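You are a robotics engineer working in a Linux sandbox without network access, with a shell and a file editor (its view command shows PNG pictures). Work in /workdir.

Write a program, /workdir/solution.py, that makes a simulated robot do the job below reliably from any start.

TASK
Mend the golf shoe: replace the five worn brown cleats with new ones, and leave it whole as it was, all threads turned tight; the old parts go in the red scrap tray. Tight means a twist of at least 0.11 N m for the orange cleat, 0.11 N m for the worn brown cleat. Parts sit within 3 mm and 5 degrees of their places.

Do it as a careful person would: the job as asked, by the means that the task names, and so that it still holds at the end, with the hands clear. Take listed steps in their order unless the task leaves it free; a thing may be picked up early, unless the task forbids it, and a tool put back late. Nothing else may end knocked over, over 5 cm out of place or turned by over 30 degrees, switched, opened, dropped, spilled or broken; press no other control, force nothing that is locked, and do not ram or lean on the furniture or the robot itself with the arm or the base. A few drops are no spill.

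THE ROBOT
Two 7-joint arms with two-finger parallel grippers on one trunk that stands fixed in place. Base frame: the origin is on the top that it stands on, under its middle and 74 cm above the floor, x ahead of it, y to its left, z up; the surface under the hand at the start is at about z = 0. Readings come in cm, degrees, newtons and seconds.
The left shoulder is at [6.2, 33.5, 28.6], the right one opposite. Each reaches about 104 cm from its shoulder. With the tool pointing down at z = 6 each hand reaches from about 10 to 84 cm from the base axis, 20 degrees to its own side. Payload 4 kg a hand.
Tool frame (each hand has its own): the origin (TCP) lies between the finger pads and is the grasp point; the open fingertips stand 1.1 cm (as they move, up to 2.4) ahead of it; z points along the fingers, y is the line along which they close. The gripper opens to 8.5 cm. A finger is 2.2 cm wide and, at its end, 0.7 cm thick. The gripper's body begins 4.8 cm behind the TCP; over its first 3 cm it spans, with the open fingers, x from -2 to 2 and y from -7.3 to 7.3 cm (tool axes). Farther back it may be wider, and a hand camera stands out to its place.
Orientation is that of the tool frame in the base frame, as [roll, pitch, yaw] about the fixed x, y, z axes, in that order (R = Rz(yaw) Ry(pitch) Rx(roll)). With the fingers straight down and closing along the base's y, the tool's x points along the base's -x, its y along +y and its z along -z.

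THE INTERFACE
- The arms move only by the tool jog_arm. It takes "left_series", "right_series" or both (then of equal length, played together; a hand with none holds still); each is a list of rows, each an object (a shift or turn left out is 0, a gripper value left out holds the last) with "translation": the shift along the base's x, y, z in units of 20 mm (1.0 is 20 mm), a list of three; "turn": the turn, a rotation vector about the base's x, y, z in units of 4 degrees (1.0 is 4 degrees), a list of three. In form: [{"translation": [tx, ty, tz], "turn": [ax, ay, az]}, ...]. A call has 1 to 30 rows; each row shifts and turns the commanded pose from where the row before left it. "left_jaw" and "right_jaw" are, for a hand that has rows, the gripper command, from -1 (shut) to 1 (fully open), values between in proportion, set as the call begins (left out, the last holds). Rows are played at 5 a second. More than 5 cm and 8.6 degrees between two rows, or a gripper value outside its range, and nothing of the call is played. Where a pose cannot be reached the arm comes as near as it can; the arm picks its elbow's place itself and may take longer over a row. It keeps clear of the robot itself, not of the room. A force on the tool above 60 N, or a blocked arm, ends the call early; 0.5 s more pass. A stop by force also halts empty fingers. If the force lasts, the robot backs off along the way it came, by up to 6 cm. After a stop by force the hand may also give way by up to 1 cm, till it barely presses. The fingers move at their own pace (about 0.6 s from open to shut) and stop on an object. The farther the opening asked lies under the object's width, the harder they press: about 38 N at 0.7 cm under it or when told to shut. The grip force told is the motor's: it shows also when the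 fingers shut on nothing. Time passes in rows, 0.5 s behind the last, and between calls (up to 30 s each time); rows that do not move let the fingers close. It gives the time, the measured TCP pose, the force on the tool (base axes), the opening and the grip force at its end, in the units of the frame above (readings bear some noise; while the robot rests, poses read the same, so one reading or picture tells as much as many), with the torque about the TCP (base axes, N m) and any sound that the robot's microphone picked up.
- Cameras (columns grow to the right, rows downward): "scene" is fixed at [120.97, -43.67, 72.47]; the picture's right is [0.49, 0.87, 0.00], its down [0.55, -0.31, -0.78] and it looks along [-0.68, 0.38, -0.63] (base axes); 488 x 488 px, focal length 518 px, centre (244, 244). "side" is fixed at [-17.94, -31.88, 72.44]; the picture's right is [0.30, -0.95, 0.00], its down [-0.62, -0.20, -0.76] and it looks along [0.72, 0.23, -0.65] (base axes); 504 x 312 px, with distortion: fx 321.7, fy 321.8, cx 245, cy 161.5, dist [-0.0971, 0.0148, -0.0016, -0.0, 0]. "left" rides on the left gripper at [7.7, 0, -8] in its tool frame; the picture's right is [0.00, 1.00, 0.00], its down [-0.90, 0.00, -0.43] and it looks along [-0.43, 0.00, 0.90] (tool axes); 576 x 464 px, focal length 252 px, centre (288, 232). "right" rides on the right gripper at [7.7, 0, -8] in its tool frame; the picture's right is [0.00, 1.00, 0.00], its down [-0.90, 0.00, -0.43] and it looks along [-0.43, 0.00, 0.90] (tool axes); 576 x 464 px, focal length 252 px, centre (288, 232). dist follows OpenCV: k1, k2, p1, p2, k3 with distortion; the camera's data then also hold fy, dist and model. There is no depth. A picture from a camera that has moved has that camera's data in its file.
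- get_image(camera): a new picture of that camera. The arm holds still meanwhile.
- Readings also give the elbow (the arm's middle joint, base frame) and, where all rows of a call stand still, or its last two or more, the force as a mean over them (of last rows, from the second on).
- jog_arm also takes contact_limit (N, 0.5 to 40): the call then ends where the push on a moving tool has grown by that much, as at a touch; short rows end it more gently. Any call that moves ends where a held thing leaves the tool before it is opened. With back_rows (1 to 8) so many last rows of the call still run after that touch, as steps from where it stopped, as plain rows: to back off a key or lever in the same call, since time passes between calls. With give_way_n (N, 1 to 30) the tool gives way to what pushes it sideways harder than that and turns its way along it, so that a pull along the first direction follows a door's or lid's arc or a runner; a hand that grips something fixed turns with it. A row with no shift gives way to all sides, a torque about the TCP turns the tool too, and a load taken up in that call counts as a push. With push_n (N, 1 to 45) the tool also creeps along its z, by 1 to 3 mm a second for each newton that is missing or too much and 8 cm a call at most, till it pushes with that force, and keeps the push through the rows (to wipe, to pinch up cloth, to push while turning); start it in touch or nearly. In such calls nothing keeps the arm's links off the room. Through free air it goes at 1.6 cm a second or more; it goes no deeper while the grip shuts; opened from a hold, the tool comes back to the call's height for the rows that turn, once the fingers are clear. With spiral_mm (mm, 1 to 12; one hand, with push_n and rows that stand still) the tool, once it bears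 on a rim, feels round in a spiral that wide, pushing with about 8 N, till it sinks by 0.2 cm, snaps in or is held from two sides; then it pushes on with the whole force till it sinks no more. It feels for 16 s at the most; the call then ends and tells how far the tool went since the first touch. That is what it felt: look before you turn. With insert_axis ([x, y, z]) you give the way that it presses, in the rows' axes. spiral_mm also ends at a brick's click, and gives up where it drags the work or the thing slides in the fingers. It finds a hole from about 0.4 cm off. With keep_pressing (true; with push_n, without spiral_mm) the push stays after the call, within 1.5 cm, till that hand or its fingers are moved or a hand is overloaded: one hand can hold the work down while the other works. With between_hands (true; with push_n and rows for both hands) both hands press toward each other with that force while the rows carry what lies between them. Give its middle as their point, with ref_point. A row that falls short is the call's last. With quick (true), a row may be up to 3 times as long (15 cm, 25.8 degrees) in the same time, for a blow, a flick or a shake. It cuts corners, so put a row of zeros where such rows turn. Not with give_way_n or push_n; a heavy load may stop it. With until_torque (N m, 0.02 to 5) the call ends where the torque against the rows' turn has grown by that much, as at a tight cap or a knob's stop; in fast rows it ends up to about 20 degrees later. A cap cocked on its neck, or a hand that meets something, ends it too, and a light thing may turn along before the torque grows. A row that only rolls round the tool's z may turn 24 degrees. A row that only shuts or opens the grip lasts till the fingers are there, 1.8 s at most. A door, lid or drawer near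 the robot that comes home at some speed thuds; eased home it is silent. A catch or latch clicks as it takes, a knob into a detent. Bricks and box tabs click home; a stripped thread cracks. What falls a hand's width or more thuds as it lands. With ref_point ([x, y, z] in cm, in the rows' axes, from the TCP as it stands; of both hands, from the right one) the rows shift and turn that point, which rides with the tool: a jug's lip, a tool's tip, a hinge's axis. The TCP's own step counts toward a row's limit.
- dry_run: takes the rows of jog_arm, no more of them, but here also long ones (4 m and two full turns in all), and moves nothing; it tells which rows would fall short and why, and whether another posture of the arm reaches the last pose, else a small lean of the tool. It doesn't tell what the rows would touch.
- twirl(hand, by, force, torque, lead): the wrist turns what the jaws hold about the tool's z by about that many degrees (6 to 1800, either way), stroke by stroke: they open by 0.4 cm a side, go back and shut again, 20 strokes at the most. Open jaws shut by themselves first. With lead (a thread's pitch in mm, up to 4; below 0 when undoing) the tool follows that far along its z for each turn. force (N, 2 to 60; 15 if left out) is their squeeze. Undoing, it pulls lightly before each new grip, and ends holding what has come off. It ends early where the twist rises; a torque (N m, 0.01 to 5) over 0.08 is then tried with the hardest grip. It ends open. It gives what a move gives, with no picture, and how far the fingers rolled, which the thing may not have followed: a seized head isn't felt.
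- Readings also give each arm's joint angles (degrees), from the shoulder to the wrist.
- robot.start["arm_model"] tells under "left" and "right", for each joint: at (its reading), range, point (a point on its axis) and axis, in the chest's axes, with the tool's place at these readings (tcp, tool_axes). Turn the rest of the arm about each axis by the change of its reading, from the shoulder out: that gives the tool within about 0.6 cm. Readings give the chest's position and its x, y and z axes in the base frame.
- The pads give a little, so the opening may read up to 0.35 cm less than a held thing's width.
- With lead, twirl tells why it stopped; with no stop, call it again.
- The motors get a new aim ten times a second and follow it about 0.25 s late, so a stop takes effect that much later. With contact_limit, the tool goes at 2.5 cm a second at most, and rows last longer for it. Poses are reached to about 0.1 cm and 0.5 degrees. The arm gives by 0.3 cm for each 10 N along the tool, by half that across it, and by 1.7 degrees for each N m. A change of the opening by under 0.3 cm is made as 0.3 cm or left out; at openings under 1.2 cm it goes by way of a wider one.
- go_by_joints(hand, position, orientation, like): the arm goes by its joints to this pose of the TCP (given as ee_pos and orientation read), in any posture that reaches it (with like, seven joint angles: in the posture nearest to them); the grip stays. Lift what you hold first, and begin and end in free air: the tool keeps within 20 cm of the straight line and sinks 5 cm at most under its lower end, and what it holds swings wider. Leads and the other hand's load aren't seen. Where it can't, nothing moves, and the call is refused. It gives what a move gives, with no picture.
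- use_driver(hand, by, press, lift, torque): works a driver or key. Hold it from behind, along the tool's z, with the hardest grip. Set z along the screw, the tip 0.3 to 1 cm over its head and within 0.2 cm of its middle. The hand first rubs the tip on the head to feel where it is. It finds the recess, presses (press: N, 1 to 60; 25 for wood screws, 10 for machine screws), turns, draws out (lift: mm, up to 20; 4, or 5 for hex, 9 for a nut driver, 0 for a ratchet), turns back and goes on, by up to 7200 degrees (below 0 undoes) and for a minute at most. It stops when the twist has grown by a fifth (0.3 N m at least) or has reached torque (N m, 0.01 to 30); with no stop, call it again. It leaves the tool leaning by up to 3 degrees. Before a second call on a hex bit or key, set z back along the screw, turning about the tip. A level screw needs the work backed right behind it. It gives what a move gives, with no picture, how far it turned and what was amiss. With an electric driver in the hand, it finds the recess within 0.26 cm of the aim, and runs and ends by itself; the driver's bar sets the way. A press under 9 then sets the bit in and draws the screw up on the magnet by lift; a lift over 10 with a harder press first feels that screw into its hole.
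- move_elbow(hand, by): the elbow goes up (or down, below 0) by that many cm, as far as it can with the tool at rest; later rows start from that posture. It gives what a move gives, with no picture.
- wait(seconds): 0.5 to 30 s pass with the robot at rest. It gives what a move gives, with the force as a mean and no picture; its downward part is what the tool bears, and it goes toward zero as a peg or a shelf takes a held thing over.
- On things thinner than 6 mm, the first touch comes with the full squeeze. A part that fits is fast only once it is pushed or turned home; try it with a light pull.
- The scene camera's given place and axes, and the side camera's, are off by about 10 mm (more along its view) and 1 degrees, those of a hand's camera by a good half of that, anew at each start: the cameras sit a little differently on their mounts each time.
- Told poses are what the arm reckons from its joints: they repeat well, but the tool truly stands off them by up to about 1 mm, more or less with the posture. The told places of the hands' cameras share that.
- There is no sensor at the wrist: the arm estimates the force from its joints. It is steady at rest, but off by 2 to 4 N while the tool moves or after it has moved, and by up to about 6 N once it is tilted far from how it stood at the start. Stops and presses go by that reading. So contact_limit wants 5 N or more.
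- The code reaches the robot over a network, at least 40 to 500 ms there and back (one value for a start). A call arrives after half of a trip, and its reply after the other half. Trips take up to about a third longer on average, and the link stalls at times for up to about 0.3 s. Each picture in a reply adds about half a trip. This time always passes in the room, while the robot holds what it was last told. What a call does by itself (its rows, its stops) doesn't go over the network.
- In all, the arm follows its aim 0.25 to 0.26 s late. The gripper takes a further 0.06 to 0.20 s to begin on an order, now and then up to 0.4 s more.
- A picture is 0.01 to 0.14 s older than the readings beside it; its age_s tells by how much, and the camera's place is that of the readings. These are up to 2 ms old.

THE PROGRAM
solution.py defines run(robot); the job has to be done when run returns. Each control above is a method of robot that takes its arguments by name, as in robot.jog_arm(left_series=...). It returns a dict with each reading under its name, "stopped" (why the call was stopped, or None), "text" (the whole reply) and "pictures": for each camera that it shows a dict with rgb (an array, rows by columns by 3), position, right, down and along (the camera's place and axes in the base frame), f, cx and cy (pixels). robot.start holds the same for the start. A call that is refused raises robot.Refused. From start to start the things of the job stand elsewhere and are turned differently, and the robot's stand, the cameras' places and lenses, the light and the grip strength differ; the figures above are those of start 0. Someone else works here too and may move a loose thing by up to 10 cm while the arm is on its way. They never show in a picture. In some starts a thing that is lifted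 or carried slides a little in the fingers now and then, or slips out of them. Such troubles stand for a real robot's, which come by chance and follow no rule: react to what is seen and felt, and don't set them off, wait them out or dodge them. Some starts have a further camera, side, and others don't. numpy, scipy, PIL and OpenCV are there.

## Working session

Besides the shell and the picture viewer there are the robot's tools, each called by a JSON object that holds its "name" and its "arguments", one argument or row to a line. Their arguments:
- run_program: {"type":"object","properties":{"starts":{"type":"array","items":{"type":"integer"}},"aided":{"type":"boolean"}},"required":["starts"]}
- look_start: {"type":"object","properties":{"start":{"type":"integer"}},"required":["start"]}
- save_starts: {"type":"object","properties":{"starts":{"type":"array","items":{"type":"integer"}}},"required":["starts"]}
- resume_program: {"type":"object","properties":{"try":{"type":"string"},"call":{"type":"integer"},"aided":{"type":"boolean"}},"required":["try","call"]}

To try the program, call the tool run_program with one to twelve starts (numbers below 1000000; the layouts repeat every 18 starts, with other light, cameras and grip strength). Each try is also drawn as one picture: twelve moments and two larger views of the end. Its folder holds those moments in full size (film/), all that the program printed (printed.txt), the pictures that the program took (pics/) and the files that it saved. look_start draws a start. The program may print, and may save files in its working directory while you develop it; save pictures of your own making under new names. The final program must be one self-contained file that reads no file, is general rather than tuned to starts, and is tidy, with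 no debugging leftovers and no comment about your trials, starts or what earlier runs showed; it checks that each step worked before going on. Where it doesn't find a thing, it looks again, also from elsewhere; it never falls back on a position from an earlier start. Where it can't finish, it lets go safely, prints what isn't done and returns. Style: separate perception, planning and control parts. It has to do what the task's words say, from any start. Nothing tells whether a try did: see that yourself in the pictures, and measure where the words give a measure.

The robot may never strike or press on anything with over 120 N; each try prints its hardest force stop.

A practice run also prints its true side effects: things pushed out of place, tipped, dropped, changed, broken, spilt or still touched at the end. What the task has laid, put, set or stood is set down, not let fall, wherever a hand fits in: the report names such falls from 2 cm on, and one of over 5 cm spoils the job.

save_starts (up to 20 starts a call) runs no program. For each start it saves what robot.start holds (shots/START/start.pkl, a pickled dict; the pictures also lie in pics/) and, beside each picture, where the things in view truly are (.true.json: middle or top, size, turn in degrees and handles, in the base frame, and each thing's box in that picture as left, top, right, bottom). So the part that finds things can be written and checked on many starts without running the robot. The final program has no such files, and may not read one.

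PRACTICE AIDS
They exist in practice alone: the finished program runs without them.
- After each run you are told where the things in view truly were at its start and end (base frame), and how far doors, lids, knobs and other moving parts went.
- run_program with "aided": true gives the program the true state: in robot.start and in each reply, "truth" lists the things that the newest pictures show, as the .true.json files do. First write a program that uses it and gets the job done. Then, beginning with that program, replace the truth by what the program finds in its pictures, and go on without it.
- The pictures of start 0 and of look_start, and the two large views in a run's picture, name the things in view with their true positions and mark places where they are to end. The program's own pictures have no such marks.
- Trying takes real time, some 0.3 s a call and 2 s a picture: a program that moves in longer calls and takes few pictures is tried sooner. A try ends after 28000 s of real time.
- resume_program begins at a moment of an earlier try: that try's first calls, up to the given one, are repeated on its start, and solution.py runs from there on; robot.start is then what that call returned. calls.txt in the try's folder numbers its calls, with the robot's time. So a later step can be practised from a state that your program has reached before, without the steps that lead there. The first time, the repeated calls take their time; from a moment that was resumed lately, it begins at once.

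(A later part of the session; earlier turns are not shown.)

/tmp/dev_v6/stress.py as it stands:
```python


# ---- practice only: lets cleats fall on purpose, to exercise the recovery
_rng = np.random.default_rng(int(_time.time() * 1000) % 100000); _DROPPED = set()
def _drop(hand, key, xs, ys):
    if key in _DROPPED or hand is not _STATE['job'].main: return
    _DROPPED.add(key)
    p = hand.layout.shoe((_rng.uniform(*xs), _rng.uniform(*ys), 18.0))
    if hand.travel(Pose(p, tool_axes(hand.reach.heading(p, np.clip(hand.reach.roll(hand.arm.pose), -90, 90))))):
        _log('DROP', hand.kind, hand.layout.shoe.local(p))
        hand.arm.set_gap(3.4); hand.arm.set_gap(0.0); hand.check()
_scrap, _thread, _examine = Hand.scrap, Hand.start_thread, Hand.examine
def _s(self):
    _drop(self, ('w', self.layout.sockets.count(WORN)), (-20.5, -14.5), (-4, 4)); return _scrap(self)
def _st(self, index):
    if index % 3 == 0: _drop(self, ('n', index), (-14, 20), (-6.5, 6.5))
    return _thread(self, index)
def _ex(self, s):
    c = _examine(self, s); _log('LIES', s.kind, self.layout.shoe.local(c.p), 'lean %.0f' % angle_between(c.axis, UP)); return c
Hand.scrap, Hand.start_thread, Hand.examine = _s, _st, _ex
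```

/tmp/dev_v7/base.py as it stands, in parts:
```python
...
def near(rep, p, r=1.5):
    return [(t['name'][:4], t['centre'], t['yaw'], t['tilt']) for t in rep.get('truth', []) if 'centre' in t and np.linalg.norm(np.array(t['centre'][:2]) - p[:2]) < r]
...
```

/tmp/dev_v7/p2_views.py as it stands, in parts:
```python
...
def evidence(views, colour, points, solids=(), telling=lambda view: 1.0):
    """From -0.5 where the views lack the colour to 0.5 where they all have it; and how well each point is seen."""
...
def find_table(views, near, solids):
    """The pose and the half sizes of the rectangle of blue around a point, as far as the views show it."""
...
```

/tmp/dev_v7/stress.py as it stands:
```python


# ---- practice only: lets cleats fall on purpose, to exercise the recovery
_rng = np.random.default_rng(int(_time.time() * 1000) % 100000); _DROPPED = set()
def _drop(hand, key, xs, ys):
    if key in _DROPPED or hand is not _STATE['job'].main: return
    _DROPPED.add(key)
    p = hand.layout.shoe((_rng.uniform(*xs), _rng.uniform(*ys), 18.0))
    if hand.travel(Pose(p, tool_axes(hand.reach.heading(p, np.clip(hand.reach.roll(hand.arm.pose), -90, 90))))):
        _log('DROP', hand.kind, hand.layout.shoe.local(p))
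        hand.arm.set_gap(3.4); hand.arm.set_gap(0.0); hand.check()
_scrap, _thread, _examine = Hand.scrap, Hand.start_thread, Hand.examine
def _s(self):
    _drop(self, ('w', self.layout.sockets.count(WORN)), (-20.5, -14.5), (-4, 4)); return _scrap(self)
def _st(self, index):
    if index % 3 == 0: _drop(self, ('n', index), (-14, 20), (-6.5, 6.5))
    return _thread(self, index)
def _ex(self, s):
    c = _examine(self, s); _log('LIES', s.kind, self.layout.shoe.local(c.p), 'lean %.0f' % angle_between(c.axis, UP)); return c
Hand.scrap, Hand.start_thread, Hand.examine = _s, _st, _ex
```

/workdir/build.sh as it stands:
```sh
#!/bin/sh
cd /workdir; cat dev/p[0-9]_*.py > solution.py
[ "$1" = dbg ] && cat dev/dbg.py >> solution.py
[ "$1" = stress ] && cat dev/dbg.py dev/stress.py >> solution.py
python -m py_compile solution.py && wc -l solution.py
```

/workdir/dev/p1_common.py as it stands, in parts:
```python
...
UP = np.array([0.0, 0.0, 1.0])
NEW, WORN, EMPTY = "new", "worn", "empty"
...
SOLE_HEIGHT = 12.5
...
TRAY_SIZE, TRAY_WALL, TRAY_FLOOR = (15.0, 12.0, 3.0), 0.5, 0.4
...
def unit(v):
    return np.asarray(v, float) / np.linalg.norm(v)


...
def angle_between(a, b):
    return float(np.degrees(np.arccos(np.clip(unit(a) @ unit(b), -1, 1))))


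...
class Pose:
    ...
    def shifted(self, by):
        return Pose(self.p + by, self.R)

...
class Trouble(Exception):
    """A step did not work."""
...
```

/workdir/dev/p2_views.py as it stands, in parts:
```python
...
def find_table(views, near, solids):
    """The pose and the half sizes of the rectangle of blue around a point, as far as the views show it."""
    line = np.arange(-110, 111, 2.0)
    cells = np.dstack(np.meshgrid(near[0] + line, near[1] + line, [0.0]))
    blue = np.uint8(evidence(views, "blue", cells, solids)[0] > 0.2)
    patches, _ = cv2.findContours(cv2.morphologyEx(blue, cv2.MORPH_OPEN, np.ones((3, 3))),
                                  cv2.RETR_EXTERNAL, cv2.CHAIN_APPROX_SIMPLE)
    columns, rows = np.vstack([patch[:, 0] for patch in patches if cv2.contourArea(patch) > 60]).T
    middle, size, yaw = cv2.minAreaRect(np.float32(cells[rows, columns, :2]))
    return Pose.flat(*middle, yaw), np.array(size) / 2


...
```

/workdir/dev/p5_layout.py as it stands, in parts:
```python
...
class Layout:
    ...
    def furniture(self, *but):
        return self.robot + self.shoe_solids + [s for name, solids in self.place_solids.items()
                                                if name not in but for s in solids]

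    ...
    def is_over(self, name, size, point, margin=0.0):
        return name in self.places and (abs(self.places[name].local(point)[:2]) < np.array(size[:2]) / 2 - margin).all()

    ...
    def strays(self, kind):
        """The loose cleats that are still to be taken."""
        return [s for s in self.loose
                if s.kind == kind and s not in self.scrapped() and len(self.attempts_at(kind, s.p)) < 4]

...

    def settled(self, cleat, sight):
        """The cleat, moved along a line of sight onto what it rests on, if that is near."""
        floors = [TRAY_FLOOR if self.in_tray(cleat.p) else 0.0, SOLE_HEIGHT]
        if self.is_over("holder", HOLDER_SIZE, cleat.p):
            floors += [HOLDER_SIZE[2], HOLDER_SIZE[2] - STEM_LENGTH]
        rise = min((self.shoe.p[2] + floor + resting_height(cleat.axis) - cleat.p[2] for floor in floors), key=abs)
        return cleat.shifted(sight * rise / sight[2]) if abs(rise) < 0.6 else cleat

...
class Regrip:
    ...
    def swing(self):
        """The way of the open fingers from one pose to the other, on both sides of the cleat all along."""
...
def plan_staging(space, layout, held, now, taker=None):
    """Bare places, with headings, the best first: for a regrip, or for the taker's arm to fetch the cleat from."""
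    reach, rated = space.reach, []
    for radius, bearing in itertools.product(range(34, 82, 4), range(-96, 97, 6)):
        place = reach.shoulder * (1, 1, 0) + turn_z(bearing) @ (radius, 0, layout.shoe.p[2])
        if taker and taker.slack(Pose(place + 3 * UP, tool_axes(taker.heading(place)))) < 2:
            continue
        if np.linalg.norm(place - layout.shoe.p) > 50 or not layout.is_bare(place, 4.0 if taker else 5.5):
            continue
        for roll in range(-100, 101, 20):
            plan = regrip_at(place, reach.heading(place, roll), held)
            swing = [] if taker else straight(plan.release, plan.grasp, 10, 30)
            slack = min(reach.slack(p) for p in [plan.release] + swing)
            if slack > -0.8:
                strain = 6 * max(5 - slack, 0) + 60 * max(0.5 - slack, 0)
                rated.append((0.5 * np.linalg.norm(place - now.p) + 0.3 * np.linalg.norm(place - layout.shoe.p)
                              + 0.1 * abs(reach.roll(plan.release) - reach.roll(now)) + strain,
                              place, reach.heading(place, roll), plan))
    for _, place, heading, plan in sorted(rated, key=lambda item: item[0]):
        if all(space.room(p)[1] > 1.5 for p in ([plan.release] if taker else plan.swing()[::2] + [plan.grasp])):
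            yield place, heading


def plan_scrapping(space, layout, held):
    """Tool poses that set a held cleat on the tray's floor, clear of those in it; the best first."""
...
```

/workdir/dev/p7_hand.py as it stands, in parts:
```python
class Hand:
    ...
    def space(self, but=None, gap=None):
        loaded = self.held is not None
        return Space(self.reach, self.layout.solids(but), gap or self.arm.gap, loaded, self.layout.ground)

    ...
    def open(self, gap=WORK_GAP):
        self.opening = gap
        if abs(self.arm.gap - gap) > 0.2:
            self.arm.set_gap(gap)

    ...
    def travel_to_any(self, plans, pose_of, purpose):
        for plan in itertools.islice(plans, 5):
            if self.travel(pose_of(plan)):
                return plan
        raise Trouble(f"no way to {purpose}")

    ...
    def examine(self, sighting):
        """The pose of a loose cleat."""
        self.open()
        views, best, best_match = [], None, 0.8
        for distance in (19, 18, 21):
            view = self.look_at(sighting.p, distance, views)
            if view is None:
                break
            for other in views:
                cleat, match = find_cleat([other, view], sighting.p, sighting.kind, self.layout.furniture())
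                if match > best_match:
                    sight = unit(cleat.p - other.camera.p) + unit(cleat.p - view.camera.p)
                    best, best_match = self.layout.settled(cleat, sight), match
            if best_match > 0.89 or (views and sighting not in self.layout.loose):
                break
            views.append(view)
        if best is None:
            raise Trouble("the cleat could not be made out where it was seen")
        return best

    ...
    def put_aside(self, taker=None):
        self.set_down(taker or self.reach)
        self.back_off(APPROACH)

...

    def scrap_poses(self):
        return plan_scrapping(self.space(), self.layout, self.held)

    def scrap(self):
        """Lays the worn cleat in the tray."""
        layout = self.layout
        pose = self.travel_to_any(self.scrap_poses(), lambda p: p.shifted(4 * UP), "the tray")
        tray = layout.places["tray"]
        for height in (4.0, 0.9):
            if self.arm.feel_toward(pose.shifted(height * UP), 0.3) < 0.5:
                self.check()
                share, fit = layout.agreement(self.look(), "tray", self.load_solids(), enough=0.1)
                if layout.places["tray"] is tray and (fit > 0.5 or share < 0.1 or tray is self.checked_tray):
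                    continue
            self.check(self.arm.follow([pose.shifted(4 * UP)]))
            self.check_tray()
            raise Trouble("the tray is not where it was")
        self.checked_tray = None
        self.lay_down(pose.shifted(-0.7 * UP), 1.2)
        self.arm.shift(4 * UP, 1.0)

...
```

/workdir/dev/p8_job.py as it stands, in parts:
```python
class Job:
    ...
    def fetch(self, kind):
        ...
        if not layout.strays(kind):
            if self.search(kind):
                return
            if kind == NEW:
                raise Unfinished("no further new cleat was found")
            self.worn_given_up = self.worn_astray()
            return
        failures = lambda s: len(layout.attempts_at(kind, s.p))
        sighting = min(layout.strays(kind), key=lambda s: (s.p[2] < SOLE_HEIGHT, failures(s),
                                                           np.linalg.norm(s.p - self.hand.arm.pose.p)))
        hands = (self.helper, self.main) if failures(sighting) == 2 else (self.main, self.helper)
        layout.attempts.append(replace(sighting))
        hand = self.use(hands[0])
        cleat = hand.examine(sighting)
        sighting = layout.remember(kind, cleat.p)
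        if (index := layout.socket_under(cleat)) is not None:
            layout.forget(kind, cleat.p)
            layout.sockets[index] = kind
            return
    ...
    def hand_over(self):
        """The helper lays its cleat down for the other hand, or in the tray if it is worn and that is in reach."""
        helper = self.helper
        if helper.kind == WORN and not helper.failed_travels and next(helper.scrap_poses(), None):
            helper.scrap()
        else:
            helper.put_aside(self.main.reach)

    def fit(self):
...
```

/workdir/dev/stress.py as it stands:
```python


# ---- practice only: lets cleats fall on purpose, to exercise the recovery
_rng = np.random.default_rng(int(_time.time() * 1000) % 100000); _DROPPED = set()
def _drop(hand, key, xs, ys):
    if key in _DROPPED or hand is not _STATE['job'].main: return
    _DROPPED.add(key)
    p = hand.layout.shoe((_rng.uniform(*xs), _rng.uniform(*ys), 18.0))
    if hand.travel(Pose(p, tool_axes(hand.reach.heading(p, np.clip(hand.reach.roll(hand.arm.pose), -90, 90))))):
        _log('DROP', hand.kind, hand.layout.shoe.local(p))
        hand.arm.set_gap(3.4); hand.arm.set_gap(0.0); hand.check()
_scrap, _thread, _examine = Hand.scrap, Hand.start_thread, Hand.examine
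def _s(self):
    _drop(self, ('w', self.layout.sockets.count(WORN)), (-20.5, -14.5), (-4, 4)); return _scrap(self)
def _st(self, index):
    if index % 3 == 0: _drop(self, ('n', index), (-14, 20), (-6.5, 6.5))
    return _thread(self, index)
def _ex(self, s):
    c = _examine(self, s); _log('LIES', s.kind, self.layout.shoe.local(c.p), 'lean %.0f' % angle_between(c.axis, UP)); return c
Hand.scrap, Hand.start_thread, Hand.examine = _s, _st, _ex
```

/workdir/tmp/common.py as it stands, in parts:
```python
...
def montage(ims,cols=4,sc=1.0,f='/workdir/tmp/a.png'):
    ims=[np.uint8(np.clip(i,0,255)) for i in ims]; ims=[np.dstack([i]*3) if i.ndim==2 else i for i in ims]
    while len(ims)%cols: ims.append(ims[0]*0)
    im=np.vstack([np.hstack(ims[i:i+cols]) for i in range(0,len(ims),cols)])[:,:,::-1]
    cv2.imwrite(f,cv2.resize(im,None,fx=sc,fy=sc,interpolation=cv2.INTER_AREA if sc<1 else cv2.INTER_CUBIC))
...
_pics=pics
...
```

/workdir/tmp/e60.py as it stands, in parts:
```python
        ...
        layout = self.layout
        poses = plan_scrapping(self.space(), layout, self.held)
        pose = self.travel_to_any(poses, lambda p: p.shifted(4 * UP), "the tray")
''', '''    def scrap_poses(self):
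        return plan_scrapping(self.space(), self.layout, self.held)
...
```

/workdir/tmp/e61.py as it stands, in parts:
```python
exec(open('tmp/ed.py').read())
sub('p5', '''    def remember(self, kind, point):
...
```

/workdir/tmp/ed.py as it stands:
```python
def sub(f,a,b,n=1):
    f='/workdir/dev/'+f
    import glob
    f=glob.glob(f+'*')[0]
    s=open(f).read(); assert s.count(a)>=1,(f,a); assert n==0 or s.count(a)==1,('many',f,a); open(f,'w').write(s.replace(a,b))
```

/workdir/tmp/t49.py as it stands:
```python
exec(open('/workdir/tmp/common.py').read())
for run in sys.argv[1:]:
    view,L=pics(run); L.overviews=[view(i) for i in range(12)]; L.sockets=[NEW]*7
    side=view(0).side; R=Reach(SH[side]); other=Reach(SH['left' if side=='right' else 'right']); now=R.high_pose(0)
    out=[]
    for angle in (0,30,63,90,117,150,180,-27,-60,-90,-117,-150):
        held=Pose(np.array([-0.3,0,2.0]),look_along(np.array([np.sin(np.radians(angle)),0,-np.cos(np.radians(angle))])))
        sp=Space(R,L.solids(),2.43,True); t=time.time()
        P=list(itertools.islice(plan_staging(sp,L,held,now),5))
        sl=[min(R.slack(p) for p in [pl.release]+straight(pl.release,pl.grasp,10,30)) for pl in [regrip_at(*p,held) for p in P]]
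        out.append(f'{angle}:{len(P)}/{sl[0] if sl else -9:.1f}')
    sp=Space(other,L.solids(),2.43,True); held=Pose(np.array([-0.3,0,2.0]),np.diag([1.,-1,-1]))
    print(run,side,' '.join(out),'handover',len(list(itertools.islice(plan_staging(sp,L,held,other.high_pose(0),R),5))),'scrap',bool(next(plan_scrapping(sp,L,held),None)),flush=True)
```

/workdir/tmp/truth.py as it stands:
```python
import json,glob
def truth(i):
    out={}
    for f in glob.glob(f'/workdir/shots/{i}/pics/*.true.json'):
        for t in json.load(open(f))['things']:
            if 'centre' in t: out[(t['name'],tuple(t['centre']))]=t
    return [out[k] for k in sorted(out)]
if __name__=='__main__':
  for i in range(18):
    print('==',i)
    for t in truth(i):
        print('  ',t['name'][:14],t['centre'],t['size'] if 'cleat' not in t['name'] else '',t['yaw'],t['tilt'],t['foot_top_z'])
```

```bash
cd /workdir && grep -n "> examine\|DROP\|> search" runs/023_start10/debug.txt | cut -c1-140 | head -60; echo; grep -n "> examine\|DROP\|> search\|LIES\|^.*! " runs/023_start1009/debug.txt | cut -c1-150 | grep -v "! fetch\|! pick" | head -80; tail -1 runs/023_start1009/debug.txt
```

```text
58:  81   150s DROP worn [-18.16   0.91  18.  ]
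64:  91   160s   > examine S(worn [28.83 -8.09  0.9 ])
94: 121   220s   > examine S(new [ 25.83 -18.09   0.9 ])
113: 152   290s   > examine S(new [ 25.83 -18.06   0.92])
140: 180   341s   > examine S(new [17.78 -3.3   1.16])
157: 200   383s DROP new [16.48 -1.24 18.  ]
163: 210   392s   > examine S(new [ 26.58 -41.84   0.9 ])
241: 298   547s DROP worn [-18.17   2.23  18.  ]
249: 310   573s   > examine S(worn [ 6.33 -2.59  0.9 ])
258: 319   588s   > search worn
262: 322   593s   > examine S(worn [ 6.58 -2.59  0.9 ])
272: 332   614s   > examine S(worn [ 6.58 -2.59  0.9 ])
282: 342   640s   > examine S(worn [ 6.58 -2.09  0.9 ])
291: 350   656s   > search worn
299: 366   684s   > examine S(worn [77.83 -6.84  0.9 ])
308: 374   700s   > examine S(worn [ 79.33 -14.59   0.9 ])
317: 383   720s   > examine S(worn [81.58 -7.59  0.9 ])
326: 392   738s   > examine S(worn [ 83.58 -14.09   0.9 ])
335: 399   753s   > examine S(worn [ 84.83 -25.34   0.9 ])
347: 411   784s   > examine S(worn [ 78.08 -29.09   0.9 ])
356: 418   795s   > examine S(worn [ 84.58 -27.84   0.9 ])
368: 431   826s   > examine S(worn [ 84.83 -31.34   0.9 ])
380: 444   858s   > examine S(worn [ 78.58 -32.09   0.9 ])
389: 451   870s   > examine S(worn [ 82.33 -31.34   0.9 ])
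399: 459   886s   > examine S(worn [ 78.33 -26.59   0.9 ])
408: 467   901s   > examine S(worn [ 87.08 -30.34   0.9 ])
417: 475   918s   > examine S(worn [ 92.08 -28.59   0.9 ])
426: 482   932s   > examine S(worn [ 97.08 -40.34   0.9 ])
435: 491   948s   > examine S(worn [ 86.58 -38.84   0.9 ])
447: 504   977s   > examine S(worn [ 91.08 -32.09   0.9 ])
456: 511   991s   > examine S(worn [ 98.58 -43.09   0.9 ])
465: 519  1003s   > examine S(worn [ 85.58 -50.84   0.9 ])
474: 526  1015s   > examine S(worn [ 85.83 -42.59   0.9 ])
486: 539  1046s   > examine S(worn [ 81.83 -38.84   0.9 ])
495: 546  1060s   > examine S(worn [ 82.83 -34.59   0.9 ])
504: 554  1071s   > examine S(worn [ 84.08 -53.84   0.9 ])
513: 561  1083s   > examine S(worn [ 79.58 -46.09   0.9 ])
522: 568  1095s   > examine S(worn [ 78.33 -43.34   0.9 ])
531: 575  1107s   > examine S(worn [ 79.08 -35.84   0.9 ])
540: 582  1118s   > examine S(worn [ 86.08 -34.34   0.9 ])
549: 590  1131s   > examine S(worn [ 81.08 -43.09   0.9 ])
558: 597  1140s   > examine S(worn [ 90.08 -37.09   0.9 ])
567: 604  1155s   > examine S(worn [ 97.33 -45.59   0.9 ])
576: 612  1168s   > examine S(worn [ 93.83 -50.59   0.9 ])
585: 620  1180s   > examine S(worn [ 88.08 -43.59   0.9 ])
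594: 629  1195s   > examine S(worn [ 81.58 -48.09   0.9 ])
603: 636  1205s   > examine S(worn [ 78.08 -40.34   0.9 ])
615: 646  1223s   > examine S(worn [ 83.08 -56.59   0.9 ])

75:  99   196s DROP worn [-19.09  -2.61  18.  ]
81: 109   208s   > examine S(worn [65.42  5.32  0.9 ])
86: 117   226s   LIES worn [-15.48  -1.68   0.45] lean 180
98: 127   266s     ! take Trouble('the fingers did not close on the cleat')
105: 130   270s   > examine S(worn [66.17  4.82  0.9 ])
110: 137   278s   LIES worn [-16.37  -1.14   0.45] lean 180
122: 146   309s     ! take Trouble('the fingers did not close on the cleat')
140: 171   354s   > examine S(worn [66.42  4.57  0.9 ])
145: 178   373s   LIES worn [-16.41  -0.91   0.45] lean 180
147: 181   406s   > examine S(worn [66.38  4.31  0.46])
152: 188   422s   LIES worn [-16.44  -0.8    0.45] lean 180
173: 209   463s   > examine S(new [75.67 -2.18  0.9 ])
180: 220   491s   ! examine Trouble('the cleat could not be made out where it was seen')
185: 221   491s   > examine S(new [82.17 -2.68  0.9 ])
189: 228   505s   ! examine Trouble('the cleat could not be made out where it was seen')
194: 229   505s   > examine S(new [87.67  4.32  0.9 ])
201: 242   539s   ! examine Trouble('the cleat could not be made out where it was seen')
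206: 243   539s   > examine S(new [88.42 -0.18  0.9 ])
213: 253   564s   ! examine Trouble('the cleat could not be made out where it was seen')
218: 254   564s   > examine S(new [88.17  7.07  0.9 ])
225: 265   599s   ! examine Trouble('the cleat could not be made out where it was seen')
230: 266   599s   > examine S(new [50.67 -7.43  0.9 ])
235: 274   619s   LIES new [-0.31 11.51  0.9 ] lean 0
247: 286   648s DROP new [-3.05  2.61 18.  ]
252: 293   656s   > examine S(new [52.67  1.32 13.1 ])
257: 299   664s   LIES new [-2.94  2.5  13.4 ] lean 0
301: 360   795s DROP worn [-16.22   3.95  18.  ]
307: 370   807s   > examine S(worn [ 40.17 -12.43   0.9 ])
312: 377   817s   LIES worn [ 9.58 15.85  1.26] lean 91
333: 399   871s   > examine S(new [32.17  3.32  0.9 ])
338: 406   887s   LIES new [17.48 -0.29  0.9 ] lean 0
395: 478  1040s DROP worn [-18.88  -3.34  18.  ]
401: 488  1052s   > examine S(worn [65.92  9.57  0.9 ])
406: 495  1067s   LIES worn [-15.9   -6.02   0.45] lean 180
426: 515  1104s   > examine S(new [31.92 -4.43  0.9 ])
431: 521  1115s   LIES new [17.97  7.92  0.9 ] lean 0
443: 533  1140s DROP new [ 4.5  -0.96 18.  ]
449: 543  1155s   > examine S(new [45.17  4.82 13.1 ])
454: 549  1162s   LIES new [ 4.6  -1.07 13.4 ] lean 0
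520: 629  1328s DROP worn [-16.72   1.9   18.  ]
526: 639  1340s   > examine S(worn [70.42  4.82  0.9 ])
531: 647  1358s   LIES worn [-20.56  -1.08   1.26] lean 92
549: 668  1404s ! scrap Trouble('the tray is not where it was')
561: 679  1422s   > examine S(new [23.17  9.32  0.9 ])
566: 685  1435s   LIES new [26.78 -5.39  0.9 ] lean 0
619: 753  1581s DROP worn [-16.09   0.6   18.  ]
625: 763  1593s   > examine S(worn [63.42 -0.68  0.9 ])
630: 771  1609s   LIES worn [-13.59   4.16   0.45] lean 180
632: 773  1646s   > examine S(worn [63.51 -0.59  0.44])
637: 779  1657s   LIES worn [-13.43   3.91   0.45] lean 180
652: 790  1683s   > examine S(new [23.17 16.07  0.9 ])
657: 796  1691s   LIES new [ 26.83 -12.55   0.9 ] lean 0
721: 866  1821s   > examine S(worn [63.42 -0.68  0.9 ])
726: 874  1841s   LIES worn [-13.58   4.2    0.9 ] lean 0
728: 877  1866s   > examine S(worn [63.5  -0.63  0.89])
733: 883  1878s   LIES worn [-13.37   3.86   0.45] lean 180
740: 885  1881s   > examine S(worn [63.42 -0.68  0.9 ])
745: 892  1896s   LIES worn [-13.36   3.9    0.45] lean 180
772: 926  1989s   > search worn
1075  2294s loose ['S(new [87.17  0.57  0.9 ])', 'S(new [87.42  5.57  0.9 ])', 'S(new [77.17 -2.68  0.9 ])', 'S(worn [76.32  2.79  0.9 ])', 'S(new [88.17  7.07  0.9 ])', 'S(worn [78.67  5.57  0.9 ])', 'S(worn [78.93  0.82  1.51])', 'S(worn [82.92  4.32  0.9 ])']
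```

```bash
cd /workdir && export OMP_NUM_THREADS=1 && sed -n 151,185p runs/023_start1012/debug.txt | cut -c1-200; cat > tmp/t51.py <<'EOF'
exec(open('/workdir/tmp/common.py').read())
ims=[]
for run in sys.argv[1:]:
    view,L=_pics(run)
    for n in (6,12):
        views=[view(i) for i in range(n)]
        P,h=find_table(views,L.shoe.p,L.furniture()); print(run,n,P.p,round(P.yaw),h)
    line=np.arange(-110,111,2.0); cells=np.dstack(np.meshgrid(L.shoe.p[0]+line,L.shoe.p[1]+line,[0.0]))
    e=evidence(views,'blue',cells,L.furniture())[0]; ims.append(cv2.resize(np.float32(e*127+127),None,fx=4,fy=4,interpolation=cv2.INTER_NEAREST))
montage(ims,3)
EOF
python tmp/t51.py 023_start10 021_start10 023_start1009; grep -n "def evidence" -A16 dev/p2_views.py; grep -n "def colour" -A32 dev/p2_views.py
```

```text
 174   339s > recover 
 174   339s   > back_off 4.50
 176   346s   pic 40 [25.99 -6.99 12.33] gap 2.45 [('worn', [26.4, -6.3, 10.3], 89.0, 180)]
 176   346s > put_aside 
 176   346s   > set_down 
 176   346s   ! set_down Trouble('no way to a bare place')
 176   346s ! put_aside Trouble('no way to a bare place')
 176   346s > recover 
 176   346s   > back_off 4.50
 178   350s   pic 41 [25.95 -6.98 16.84] gap 2.45 [('worn', [26.4, -6.3, 14.8], 89.0, 180)]
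 178   350s > put_aside 
 178   350s   > set_down 
 178   350s   ! set_down Trouble('no way to a bare place')
 178   350s ! put_aside Trouble('no way to a bare place')
 178   350s > recover 
 179   350s   pic 42 [26.   -6.9  16.87] gap 2.45 [('worn', [26.4, -6.3, 14.8], 89.0, 180)]
 179   350s > put_aside 
 179   350s   > set_down 
 179   350s   ! set_down Trouble('no way to a bare place')
 179   350s ! put_aside Trouble('no way to a bare place')
 179   350s > recover 
 180   350s   pic 43 [25.99 -6.89 16.84] gap 2.45 [('worn', [26.4, -6.3, 14.8], 89.0, 180)]
 180   350s > put_aside 
 180   350s   > set_down 
 180   350s   ! set_down Trouble('no way to a bare place')
 180   350s ! put_aside Trouble('no way to a bare place')
 180   350s > recover 
 181   350s   pic 44 [25.99 -6.89 16.85] gap 2.45 [('worn', [26.4, -6.3, 14.8], 89.0, 180)]
 181   350s > put_aside 
 181   350s   > set_down 
 181   350s   ! set_down Trouble('no way to a bare place')
 181   350s ! put_aside Trouble('no way to a bare place')
 181   350s > recover 
 182   350s   pic 45 [25.99 -6.89 16.85] gap 2.45 [('worn', [26.4, -6.3, 14.8], 89.0, 180)]
 182   350s > put_aside 
023_start10 6 [ 35.58 -25.09   0.  ] 90 [64. 40.]
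023_start10 12 [ 68.58 -45.09   0.  ] 90 [84. 73.]
021_start10 6 [ 35.58 -25.07   0.  ] 90 [64. 40.]
021_start10 12 [ 68.58 -46.07   0.  ] 90 [85. 73.]
023_start1009 6 [49.92 -0.43  0.  ] 90 [40. 64.]
023_start1009 12 [49.92 -0.43  0.  ] 90 [40. 64.]
206:def evidence(views, colour, points, solids=(), telling=lambda view: 1.0):
207-    """From -0.5 where the views lack the colour to 0.5 where they all have it; and how well each point is seen."""
208-    total, count = 0.0, 0.0
209-    for view in views:
210-        seen = view.sees(points, solids) * telling(view)
211-        total = total + seen * (view.sample(view.colour(colour), points) - 0.5)
212-        count = count + seen
213-    return total / np.maximum(count, 1), np.minimum(count, 1)
214-
215-
216-def agreement(views, template, pose, solids=(), enough=0.4):
217-    """The share of the template that the views show, and its fit: 1 if all is right and enough of it is shown."""
218-    amounts, seen = evidence(views, template.colour, pose(template.points), solids,
219-                             lambda view: template.telling(pose.local(view.camera.p)))
220-    parts = (template.weights > 0, template.weights < 0)
221-    shares = [abs(seen[part] @ template.weights[part]) for part in parts]
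222-    fit = sum(amounts[part] @ template.weights[part] / max(share, enough) for part, share in zip(parts, shares))
25:def colour_map(image, name):
26-    """How much each pixel has of a named colour, from 0 to 1."""
27-    r, g, b = cv2.split(image)
28-    warmth, redness, yellowness = (r - b) / (r + b + 20), (r - g) / (r + g + 20), (g - b) / (r + 10)
29-    if name == "white":
30-        return ramp(np.minimum(r, g), 125, 165) * ramp(abs(warmth), 0.2, 0.12)
31-    if name == "blue":
32-        return ramp(warmth, -0.09, -0.15) * ramp(b, 70, 100) * ramp(b, 215, 185)
33-    if name == "red":
34-        return ramp(redness, 0.2, 0.35) * ramp(yellowness, 0.095, 0.06)
35-    if name == "orange":
36-        return ramp(warmth, 0.15, 0.45) * ramp(redness, 0.12, 0.22) * (1 - colour_map(image, "red"))
37-    if name == "brown":
38-        return ramp(warmth, 0.04, 0.12) * ramp(redness, 0.24, 0.15) * ramp(b, 170, 120)
39-    if name == "black":
40-        return ramp(warmth, -0.13, -0.07) * ramp(warmth, 0.45, 0.15) * ramp(np.maximum(r, b), 120, 75)
41-    raise ValueError(name)
42-
43-
44-def hand_parts(gap):
45-    """The hand as convex parts, each a set of points in the tool frame."""
46-    inner, tip = gap / 2, FINGER_TIP - 1.25 * ramp(gap, 3.0, FULL_GAP) ** 2
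47-    width = (-FINGER_HALF_WIDTH, FINGER_HALF_WIDTH)
48-    parts = []
49-    for side in (-1, 1):
50-        mirror = np.array([1, side, 1])
51-        parts.append(corners(width, (inner, inner + 0.75), (tip - 3.8, tip)) * mirror)
52-        parts.append(corners(width, (inner + 0.7, inner + 1.4), (tip - 3.8, tip - 0.7)) * mirror)
53-        parts.append(np.r_[corners((-1.9, 1.9), (inner, inner + 2.4), [tip - 3.9]),
54-                           corners((-1.9, 1.9), (0.6, max(6.6, inner + 3.1)), (-7.5, -9.3))] * mirror)
55-    parts.append(corners((-2, 2), (-3.8, 3.8), (-10, -4.8)))
56-    parts.append(np.r_[ring(3.9, -10), ring(3.9, -26)])
57-    parts.append(corners((-5.7, -3), (-1.6, 1.6), (-12.5, -8.7)))
--
110:    def colour(self, name):
111-        if name not in self.maps:
112-            self.maps[name] = colour_map(self.image, name)
113-        return self.maps[name]
114-
115-    def project(self, points, camera=None):
116-        q = (camera or self.camera).local(points)
117-        xy = np.clip(q[..., :2] / np.maximum(q[..., 2:], 1e-3), -20, 20)
118-        if self.distortion.any():
119-            k1, k2, p1, p2, k3 = self.distortion
120-            x, y = xy[..., 0], xy[..., 1]
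121-            r2 = np.minimum(x * x + y * y, 2.0)
122-            gain = 1 + r2 * (k1 + r2 * (k2 + r2 * k3))
123-            xy = np.stack([x * gain + 2 * p1 * x * y + p2 * (r2 + 2 * x * x),
124-                           y * gain + 2 * p2 * x * y + p1 * (r2 + 2 * y * y)], -1)
125-        return xy * self.focal + self.centre
126-
127-    def scale(self, point):
128-        """Pixels to the cm at a point."""
129-        return self.focal[0] / max(self.camera.local(point)[2], 1e-3)
130-
131-    def sample(self, image, points):
132-        uv = self.project(points).astype(np.float32)
133-        rows = uv.reshape(-1, uv.shape[-2] if uv.ndim > 1 else 1, 2)
134-        return cv2.remap(image, rows, None, cv2.INTER_LINEAR).reshape(uv.shape[:-1])
135-
136-    def sees(self, points, solids=()):
137-        """1 for the points in the picture that neither the fingers nor the solids hide, else 0."""
138-        return self.sample(self.free, points) * in_sight(solids, self.camera.p, points)
139-
140-
141-# ---- Large things: found by templates of where their colour is and is not -------------
142-
```

View /workdir/tmp/a.png

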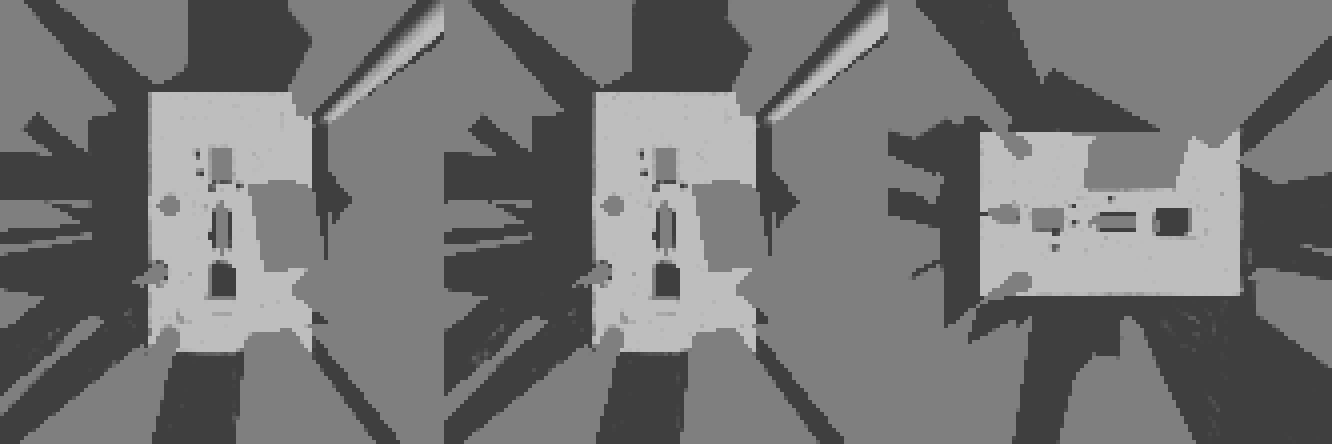

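```bash
cd /workdir && export OMP_NUM_THREADS=1 && grep -n "class Trouble" -B1 -A8 dev/p*.py; cat > tmp/e62.py <<'EOF'
exec(open('tmp/ed.py').read())
sub('p2', '''    blue = np.uint8(evidence(views, "blue", cells, solids)[0] > 0.2)
''', '''    steep = lambda view: np.linalg.norm(cells - view.camera.p, axis=-1) < 2.5 * view.camera.p[2]
    blue = np.uint8(evidence(views, "blue", cells, solids, steep)[0] > 0.2)
''')
sub('p2', '''    columns, rows = np.vstack([patch[:, 0] for patch in patches if cv2.contourArea(patch) > 60]).T
''', '''    is_near = lambda patch: cv2.pointPolygonTest(patch, (len(line) // 2,) * 2, True) > -15
    columns, rows = np.vstack([patch[:, 0] for patch in patches if cv2.contourArea(patch) > 60 and is_near(patch)]).T
''')
sub('p5', '''    def settled(self, cleat, sight):
        """The cleat, moved along a line of sight onto what it rests on, if that is near."""
''', '''    def settled(self, cleat, eyes):
        """The cleat, moved along its line of sight onto what it rests on, as far as two eyes leave that open."""
        first, second = (unit(cleat.p - eye) for eye in eyes)
        sight, leeway = first + second, max(0.6, 12 / max(angle_between(first, second), 3))
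''')
sub('p5', 'if abs(rise) < 0.6 else cleat', 'if abs(rise) < leeway else cleat')
sub('p7', '''                    sight = unit(cleat.p - other.camera.p) + unit(cleat.p - view.camera.p)
                    best, best_match = self.layout.settled(cleat, sight), match
''', '''                    best, best_match = self.layout.settled(cleat, (other.camera.p, view.camera.p)), match
''')
sub('p5', '''    for _, place, heading, plan in sorted(rated, key=lambda item: item[0]):
        if all(space.room(p)[1] > 1.5 for p in ([plan.release] if taker else plan.swing()[::2] + [plan.grasp])):
            yield place, heading
''', '''    cramped = []
    for _, place, heading, plan in sorted(rated, key=lambda item: item[0]):
        room = min(space.room(p)[1] for p in ([plan.release] if taker else plan.swing()[::2] + [plan.grasp]))
        if room > 1.5:
            yield place, heading
        elif room > 0.5:
            cramped.append((place, heading))
    yield from cramped
''')
sub('p7', '''        raise Trouble(f"no way to {purpose}")''', '''        raise NoWay(f"no way to {purpose}")''')
sub('p7', '''    def scrap_poses(self):
        return plan_scrapping(self.space(), self.layout, self.held)

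''', '')
sub('p7', '''        pose = self.travel_to_any(self.scrap_poses(), lambda p: p.shifted(4 * UP), "the tray")
''', '''        poses = plan_scrapping(self.space(), layout, self.held)
        pose = self.travel_to_any(poses, lambda p: p.shifted(4 * UP), "the tray")
''')
sub('p8', '''        """The helper lays its cleat down for the other hand, or in the tray if it is worn and that is in reach."""
        helper = self.helper
        if helper.kind == WORN and not helper.failed_travels and next(helper.scrap_poses(), None):
            helper.scrap()
        else:
            helper.put_aside(self.main.reach)
''', '''        """The helper lays its cleat down for the other hand; a worn one goes straight into the tray if it can."""
        if self.helper.kind == WORN:
            with contextlib.suppress(NoWay):
                return self.helper.scrap()
        return self.helper.put_aside(self.main.reach)
''')
sub('p8', '''        sighting = min(layout.strays(kind), key=lambda s: (s.p[2] < SOLE_HEIGHT, failures(s),
                                                           np.linalg.norm(s.p - self.hand.arm.pose.p)))
''', '''        unlikely = lambda s: kind == NEW and layout.is_over("tray", TRAY_SIZE, s.p, -2.5)
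        sighting = min(layout.strays(kind), key=lambda s: (s.p[2] < SOLE_HEIGHT, unlikely(s), failures(s),
                                                           np.linalg.norm(s.p - self.hand.arm.pose.p)))
''')
EOF
python tmp/e62.py
```

```text
dev/p1_common.py-154-
dev/p1_common.py:155:class Trouble(Exception):
dev/p1_common.py-156-    """A step did not work."""
dev/p1_common.py-157-
dev/p1_common.py-158-
dev/p1_common.py-159-class Unfinished(Exception):
dev/p1_common.py-160-    """The job cannot be finished."""
```

```bash
cd /workdir && export OMP_NUM_THREADS=1 && cat > tmp/e63.py <<'EOF'
exec(open('tmp/ed.py').read())
sub('p1', '''class Unfinished(Exception):''', '''class NoWay(Trouble):
    """The arm found no way to where it should go."""


class Unfinished(Exception):''')
EOF
python tmp/e63.py; awk 'length>120' dev/p*.py; cat > tmp/t52.py <<'EOF'
exec(open('/workdir/tmp/common.py').read())
for run in sys.argv[1:]:
    try: view,L=_pics(run)
    except Exception as e: continue
    out=[]
    for n,fur in ((6,L.robot+L.shoe_solids),(12,L.furniture())):
        P,h=find_table([view(i) for i in range(n)],L.shoe.p,fur); out.append(f'{P.p[:2].round()} {P.yaw:.0f} {h.round()}')
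    print(run,*out,flush=True)
EOF
R=$(ls -d runs/02[0-3]_* runs/01[5679]_* 2>/dev/null | xargs -n1 basename | awk -F_start '!s[$2%18]++'); echo $R; timeout 500 python tmp/t52.py $R 023_start10 021_start10; timeout 200 python tmp/t49.py 023_start1012
```

```text
015_start10 015_start11 015_start12 015_start13 015_start15 015_start4 015_start5 015_start6 015_start7 015_start8 017_start0 017_start1 017_start14 017_start16 017_start17 017_start2 017_start3 017_start9
015_start10 [ 36. -25.] 90 [64. 40.] [ 36. -25.] 90 [64. 40.]
015_start11 [55.  1.] 90 [40. 64.] [55.  1.] 90 [40. 64.]
015_start12 [55.  0.] 90 [40. 64.] [55.  0.] 90 [40. 64.]
015_start13 [55.  1.] 90 [40. 64.] [55.  1.] 90 [40. 64.]
015_start15 [55.  1.] 90 [40. 64.] [55.  1.] 90 [40. 64.]
015_start4 [45.  0.] 90 [40. 64.] [45.  0.] 90 [40. 64.]
015_start5 [50.  0.] 90 [40. 64.] [50.  0.] 90 [40. 64.]
015_start6 [50.  0.] 90 [40. 64.] [50.  0.] 90 [40. 64.]
015_start7 [50.  0.] 90 [40. 64.] [50.  0.] 90 [40. 64.]
015_start8 [50.  1.] 90 [40. 64.] [50.  1.] 90 [40. 64.]
017_start0 [50.  1.] 90 [40. 64.] [50.  1.] 90 [40. 64.]
017_start1 [50. -1.] 90 [40. 64.] [50. -1.] 90 [40. 64.]
017_start14 [50.  1.] 90 [40. 64.] [50.  1.] 90 [40. 64.]
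017_start16 [50.  0.] 90 [40. 64.] [50.  0.] 90 [40. 64.]
017_start17 [50. -1.] 90 [40. 64.] [50. -1.] 90 [40. 64.]
017_start2 [50.  1.] -0 [64. 40.] [50.  1.] 90 [40. 64.]
017_start3 [55.  1.] 90 [40. 64.] [55.  1.] 90 [40. 64.]
017_start9 [50.  0.] 90 [40. 64.] [50.  0.] 90 [40. 64.]
023_start10 [ 36. -25.] 90 [64. 40.] [ 36. -25.] 90 [64. 40.]
021_start10 [ 36. -25.] 90 [64. 40.] [ 36. -25.] 90 [64. 40.]
023_start1012 right 0:5/6.5 30:5/5.2 63:5/2.2 90:5/6.8 117:5/4.0 150:5/2.2 180:5/2.2 -27:5/6.5 -60:5/2.3 -90:5/1.5 -117:5/1.6 -150:5/2.2 handover 5 scrap True
```

```bash
cd /workdir && ./build.sh && cp solution.py /tmp/solution_final2.py && cp -r dev /tmp/dev_v8 && grep -n "open(\|pickle\|debug\|stress" solution.py | grep -v "self.open\|hand.open\|def open\|).open()"
```

```text
2019 solution.py
```

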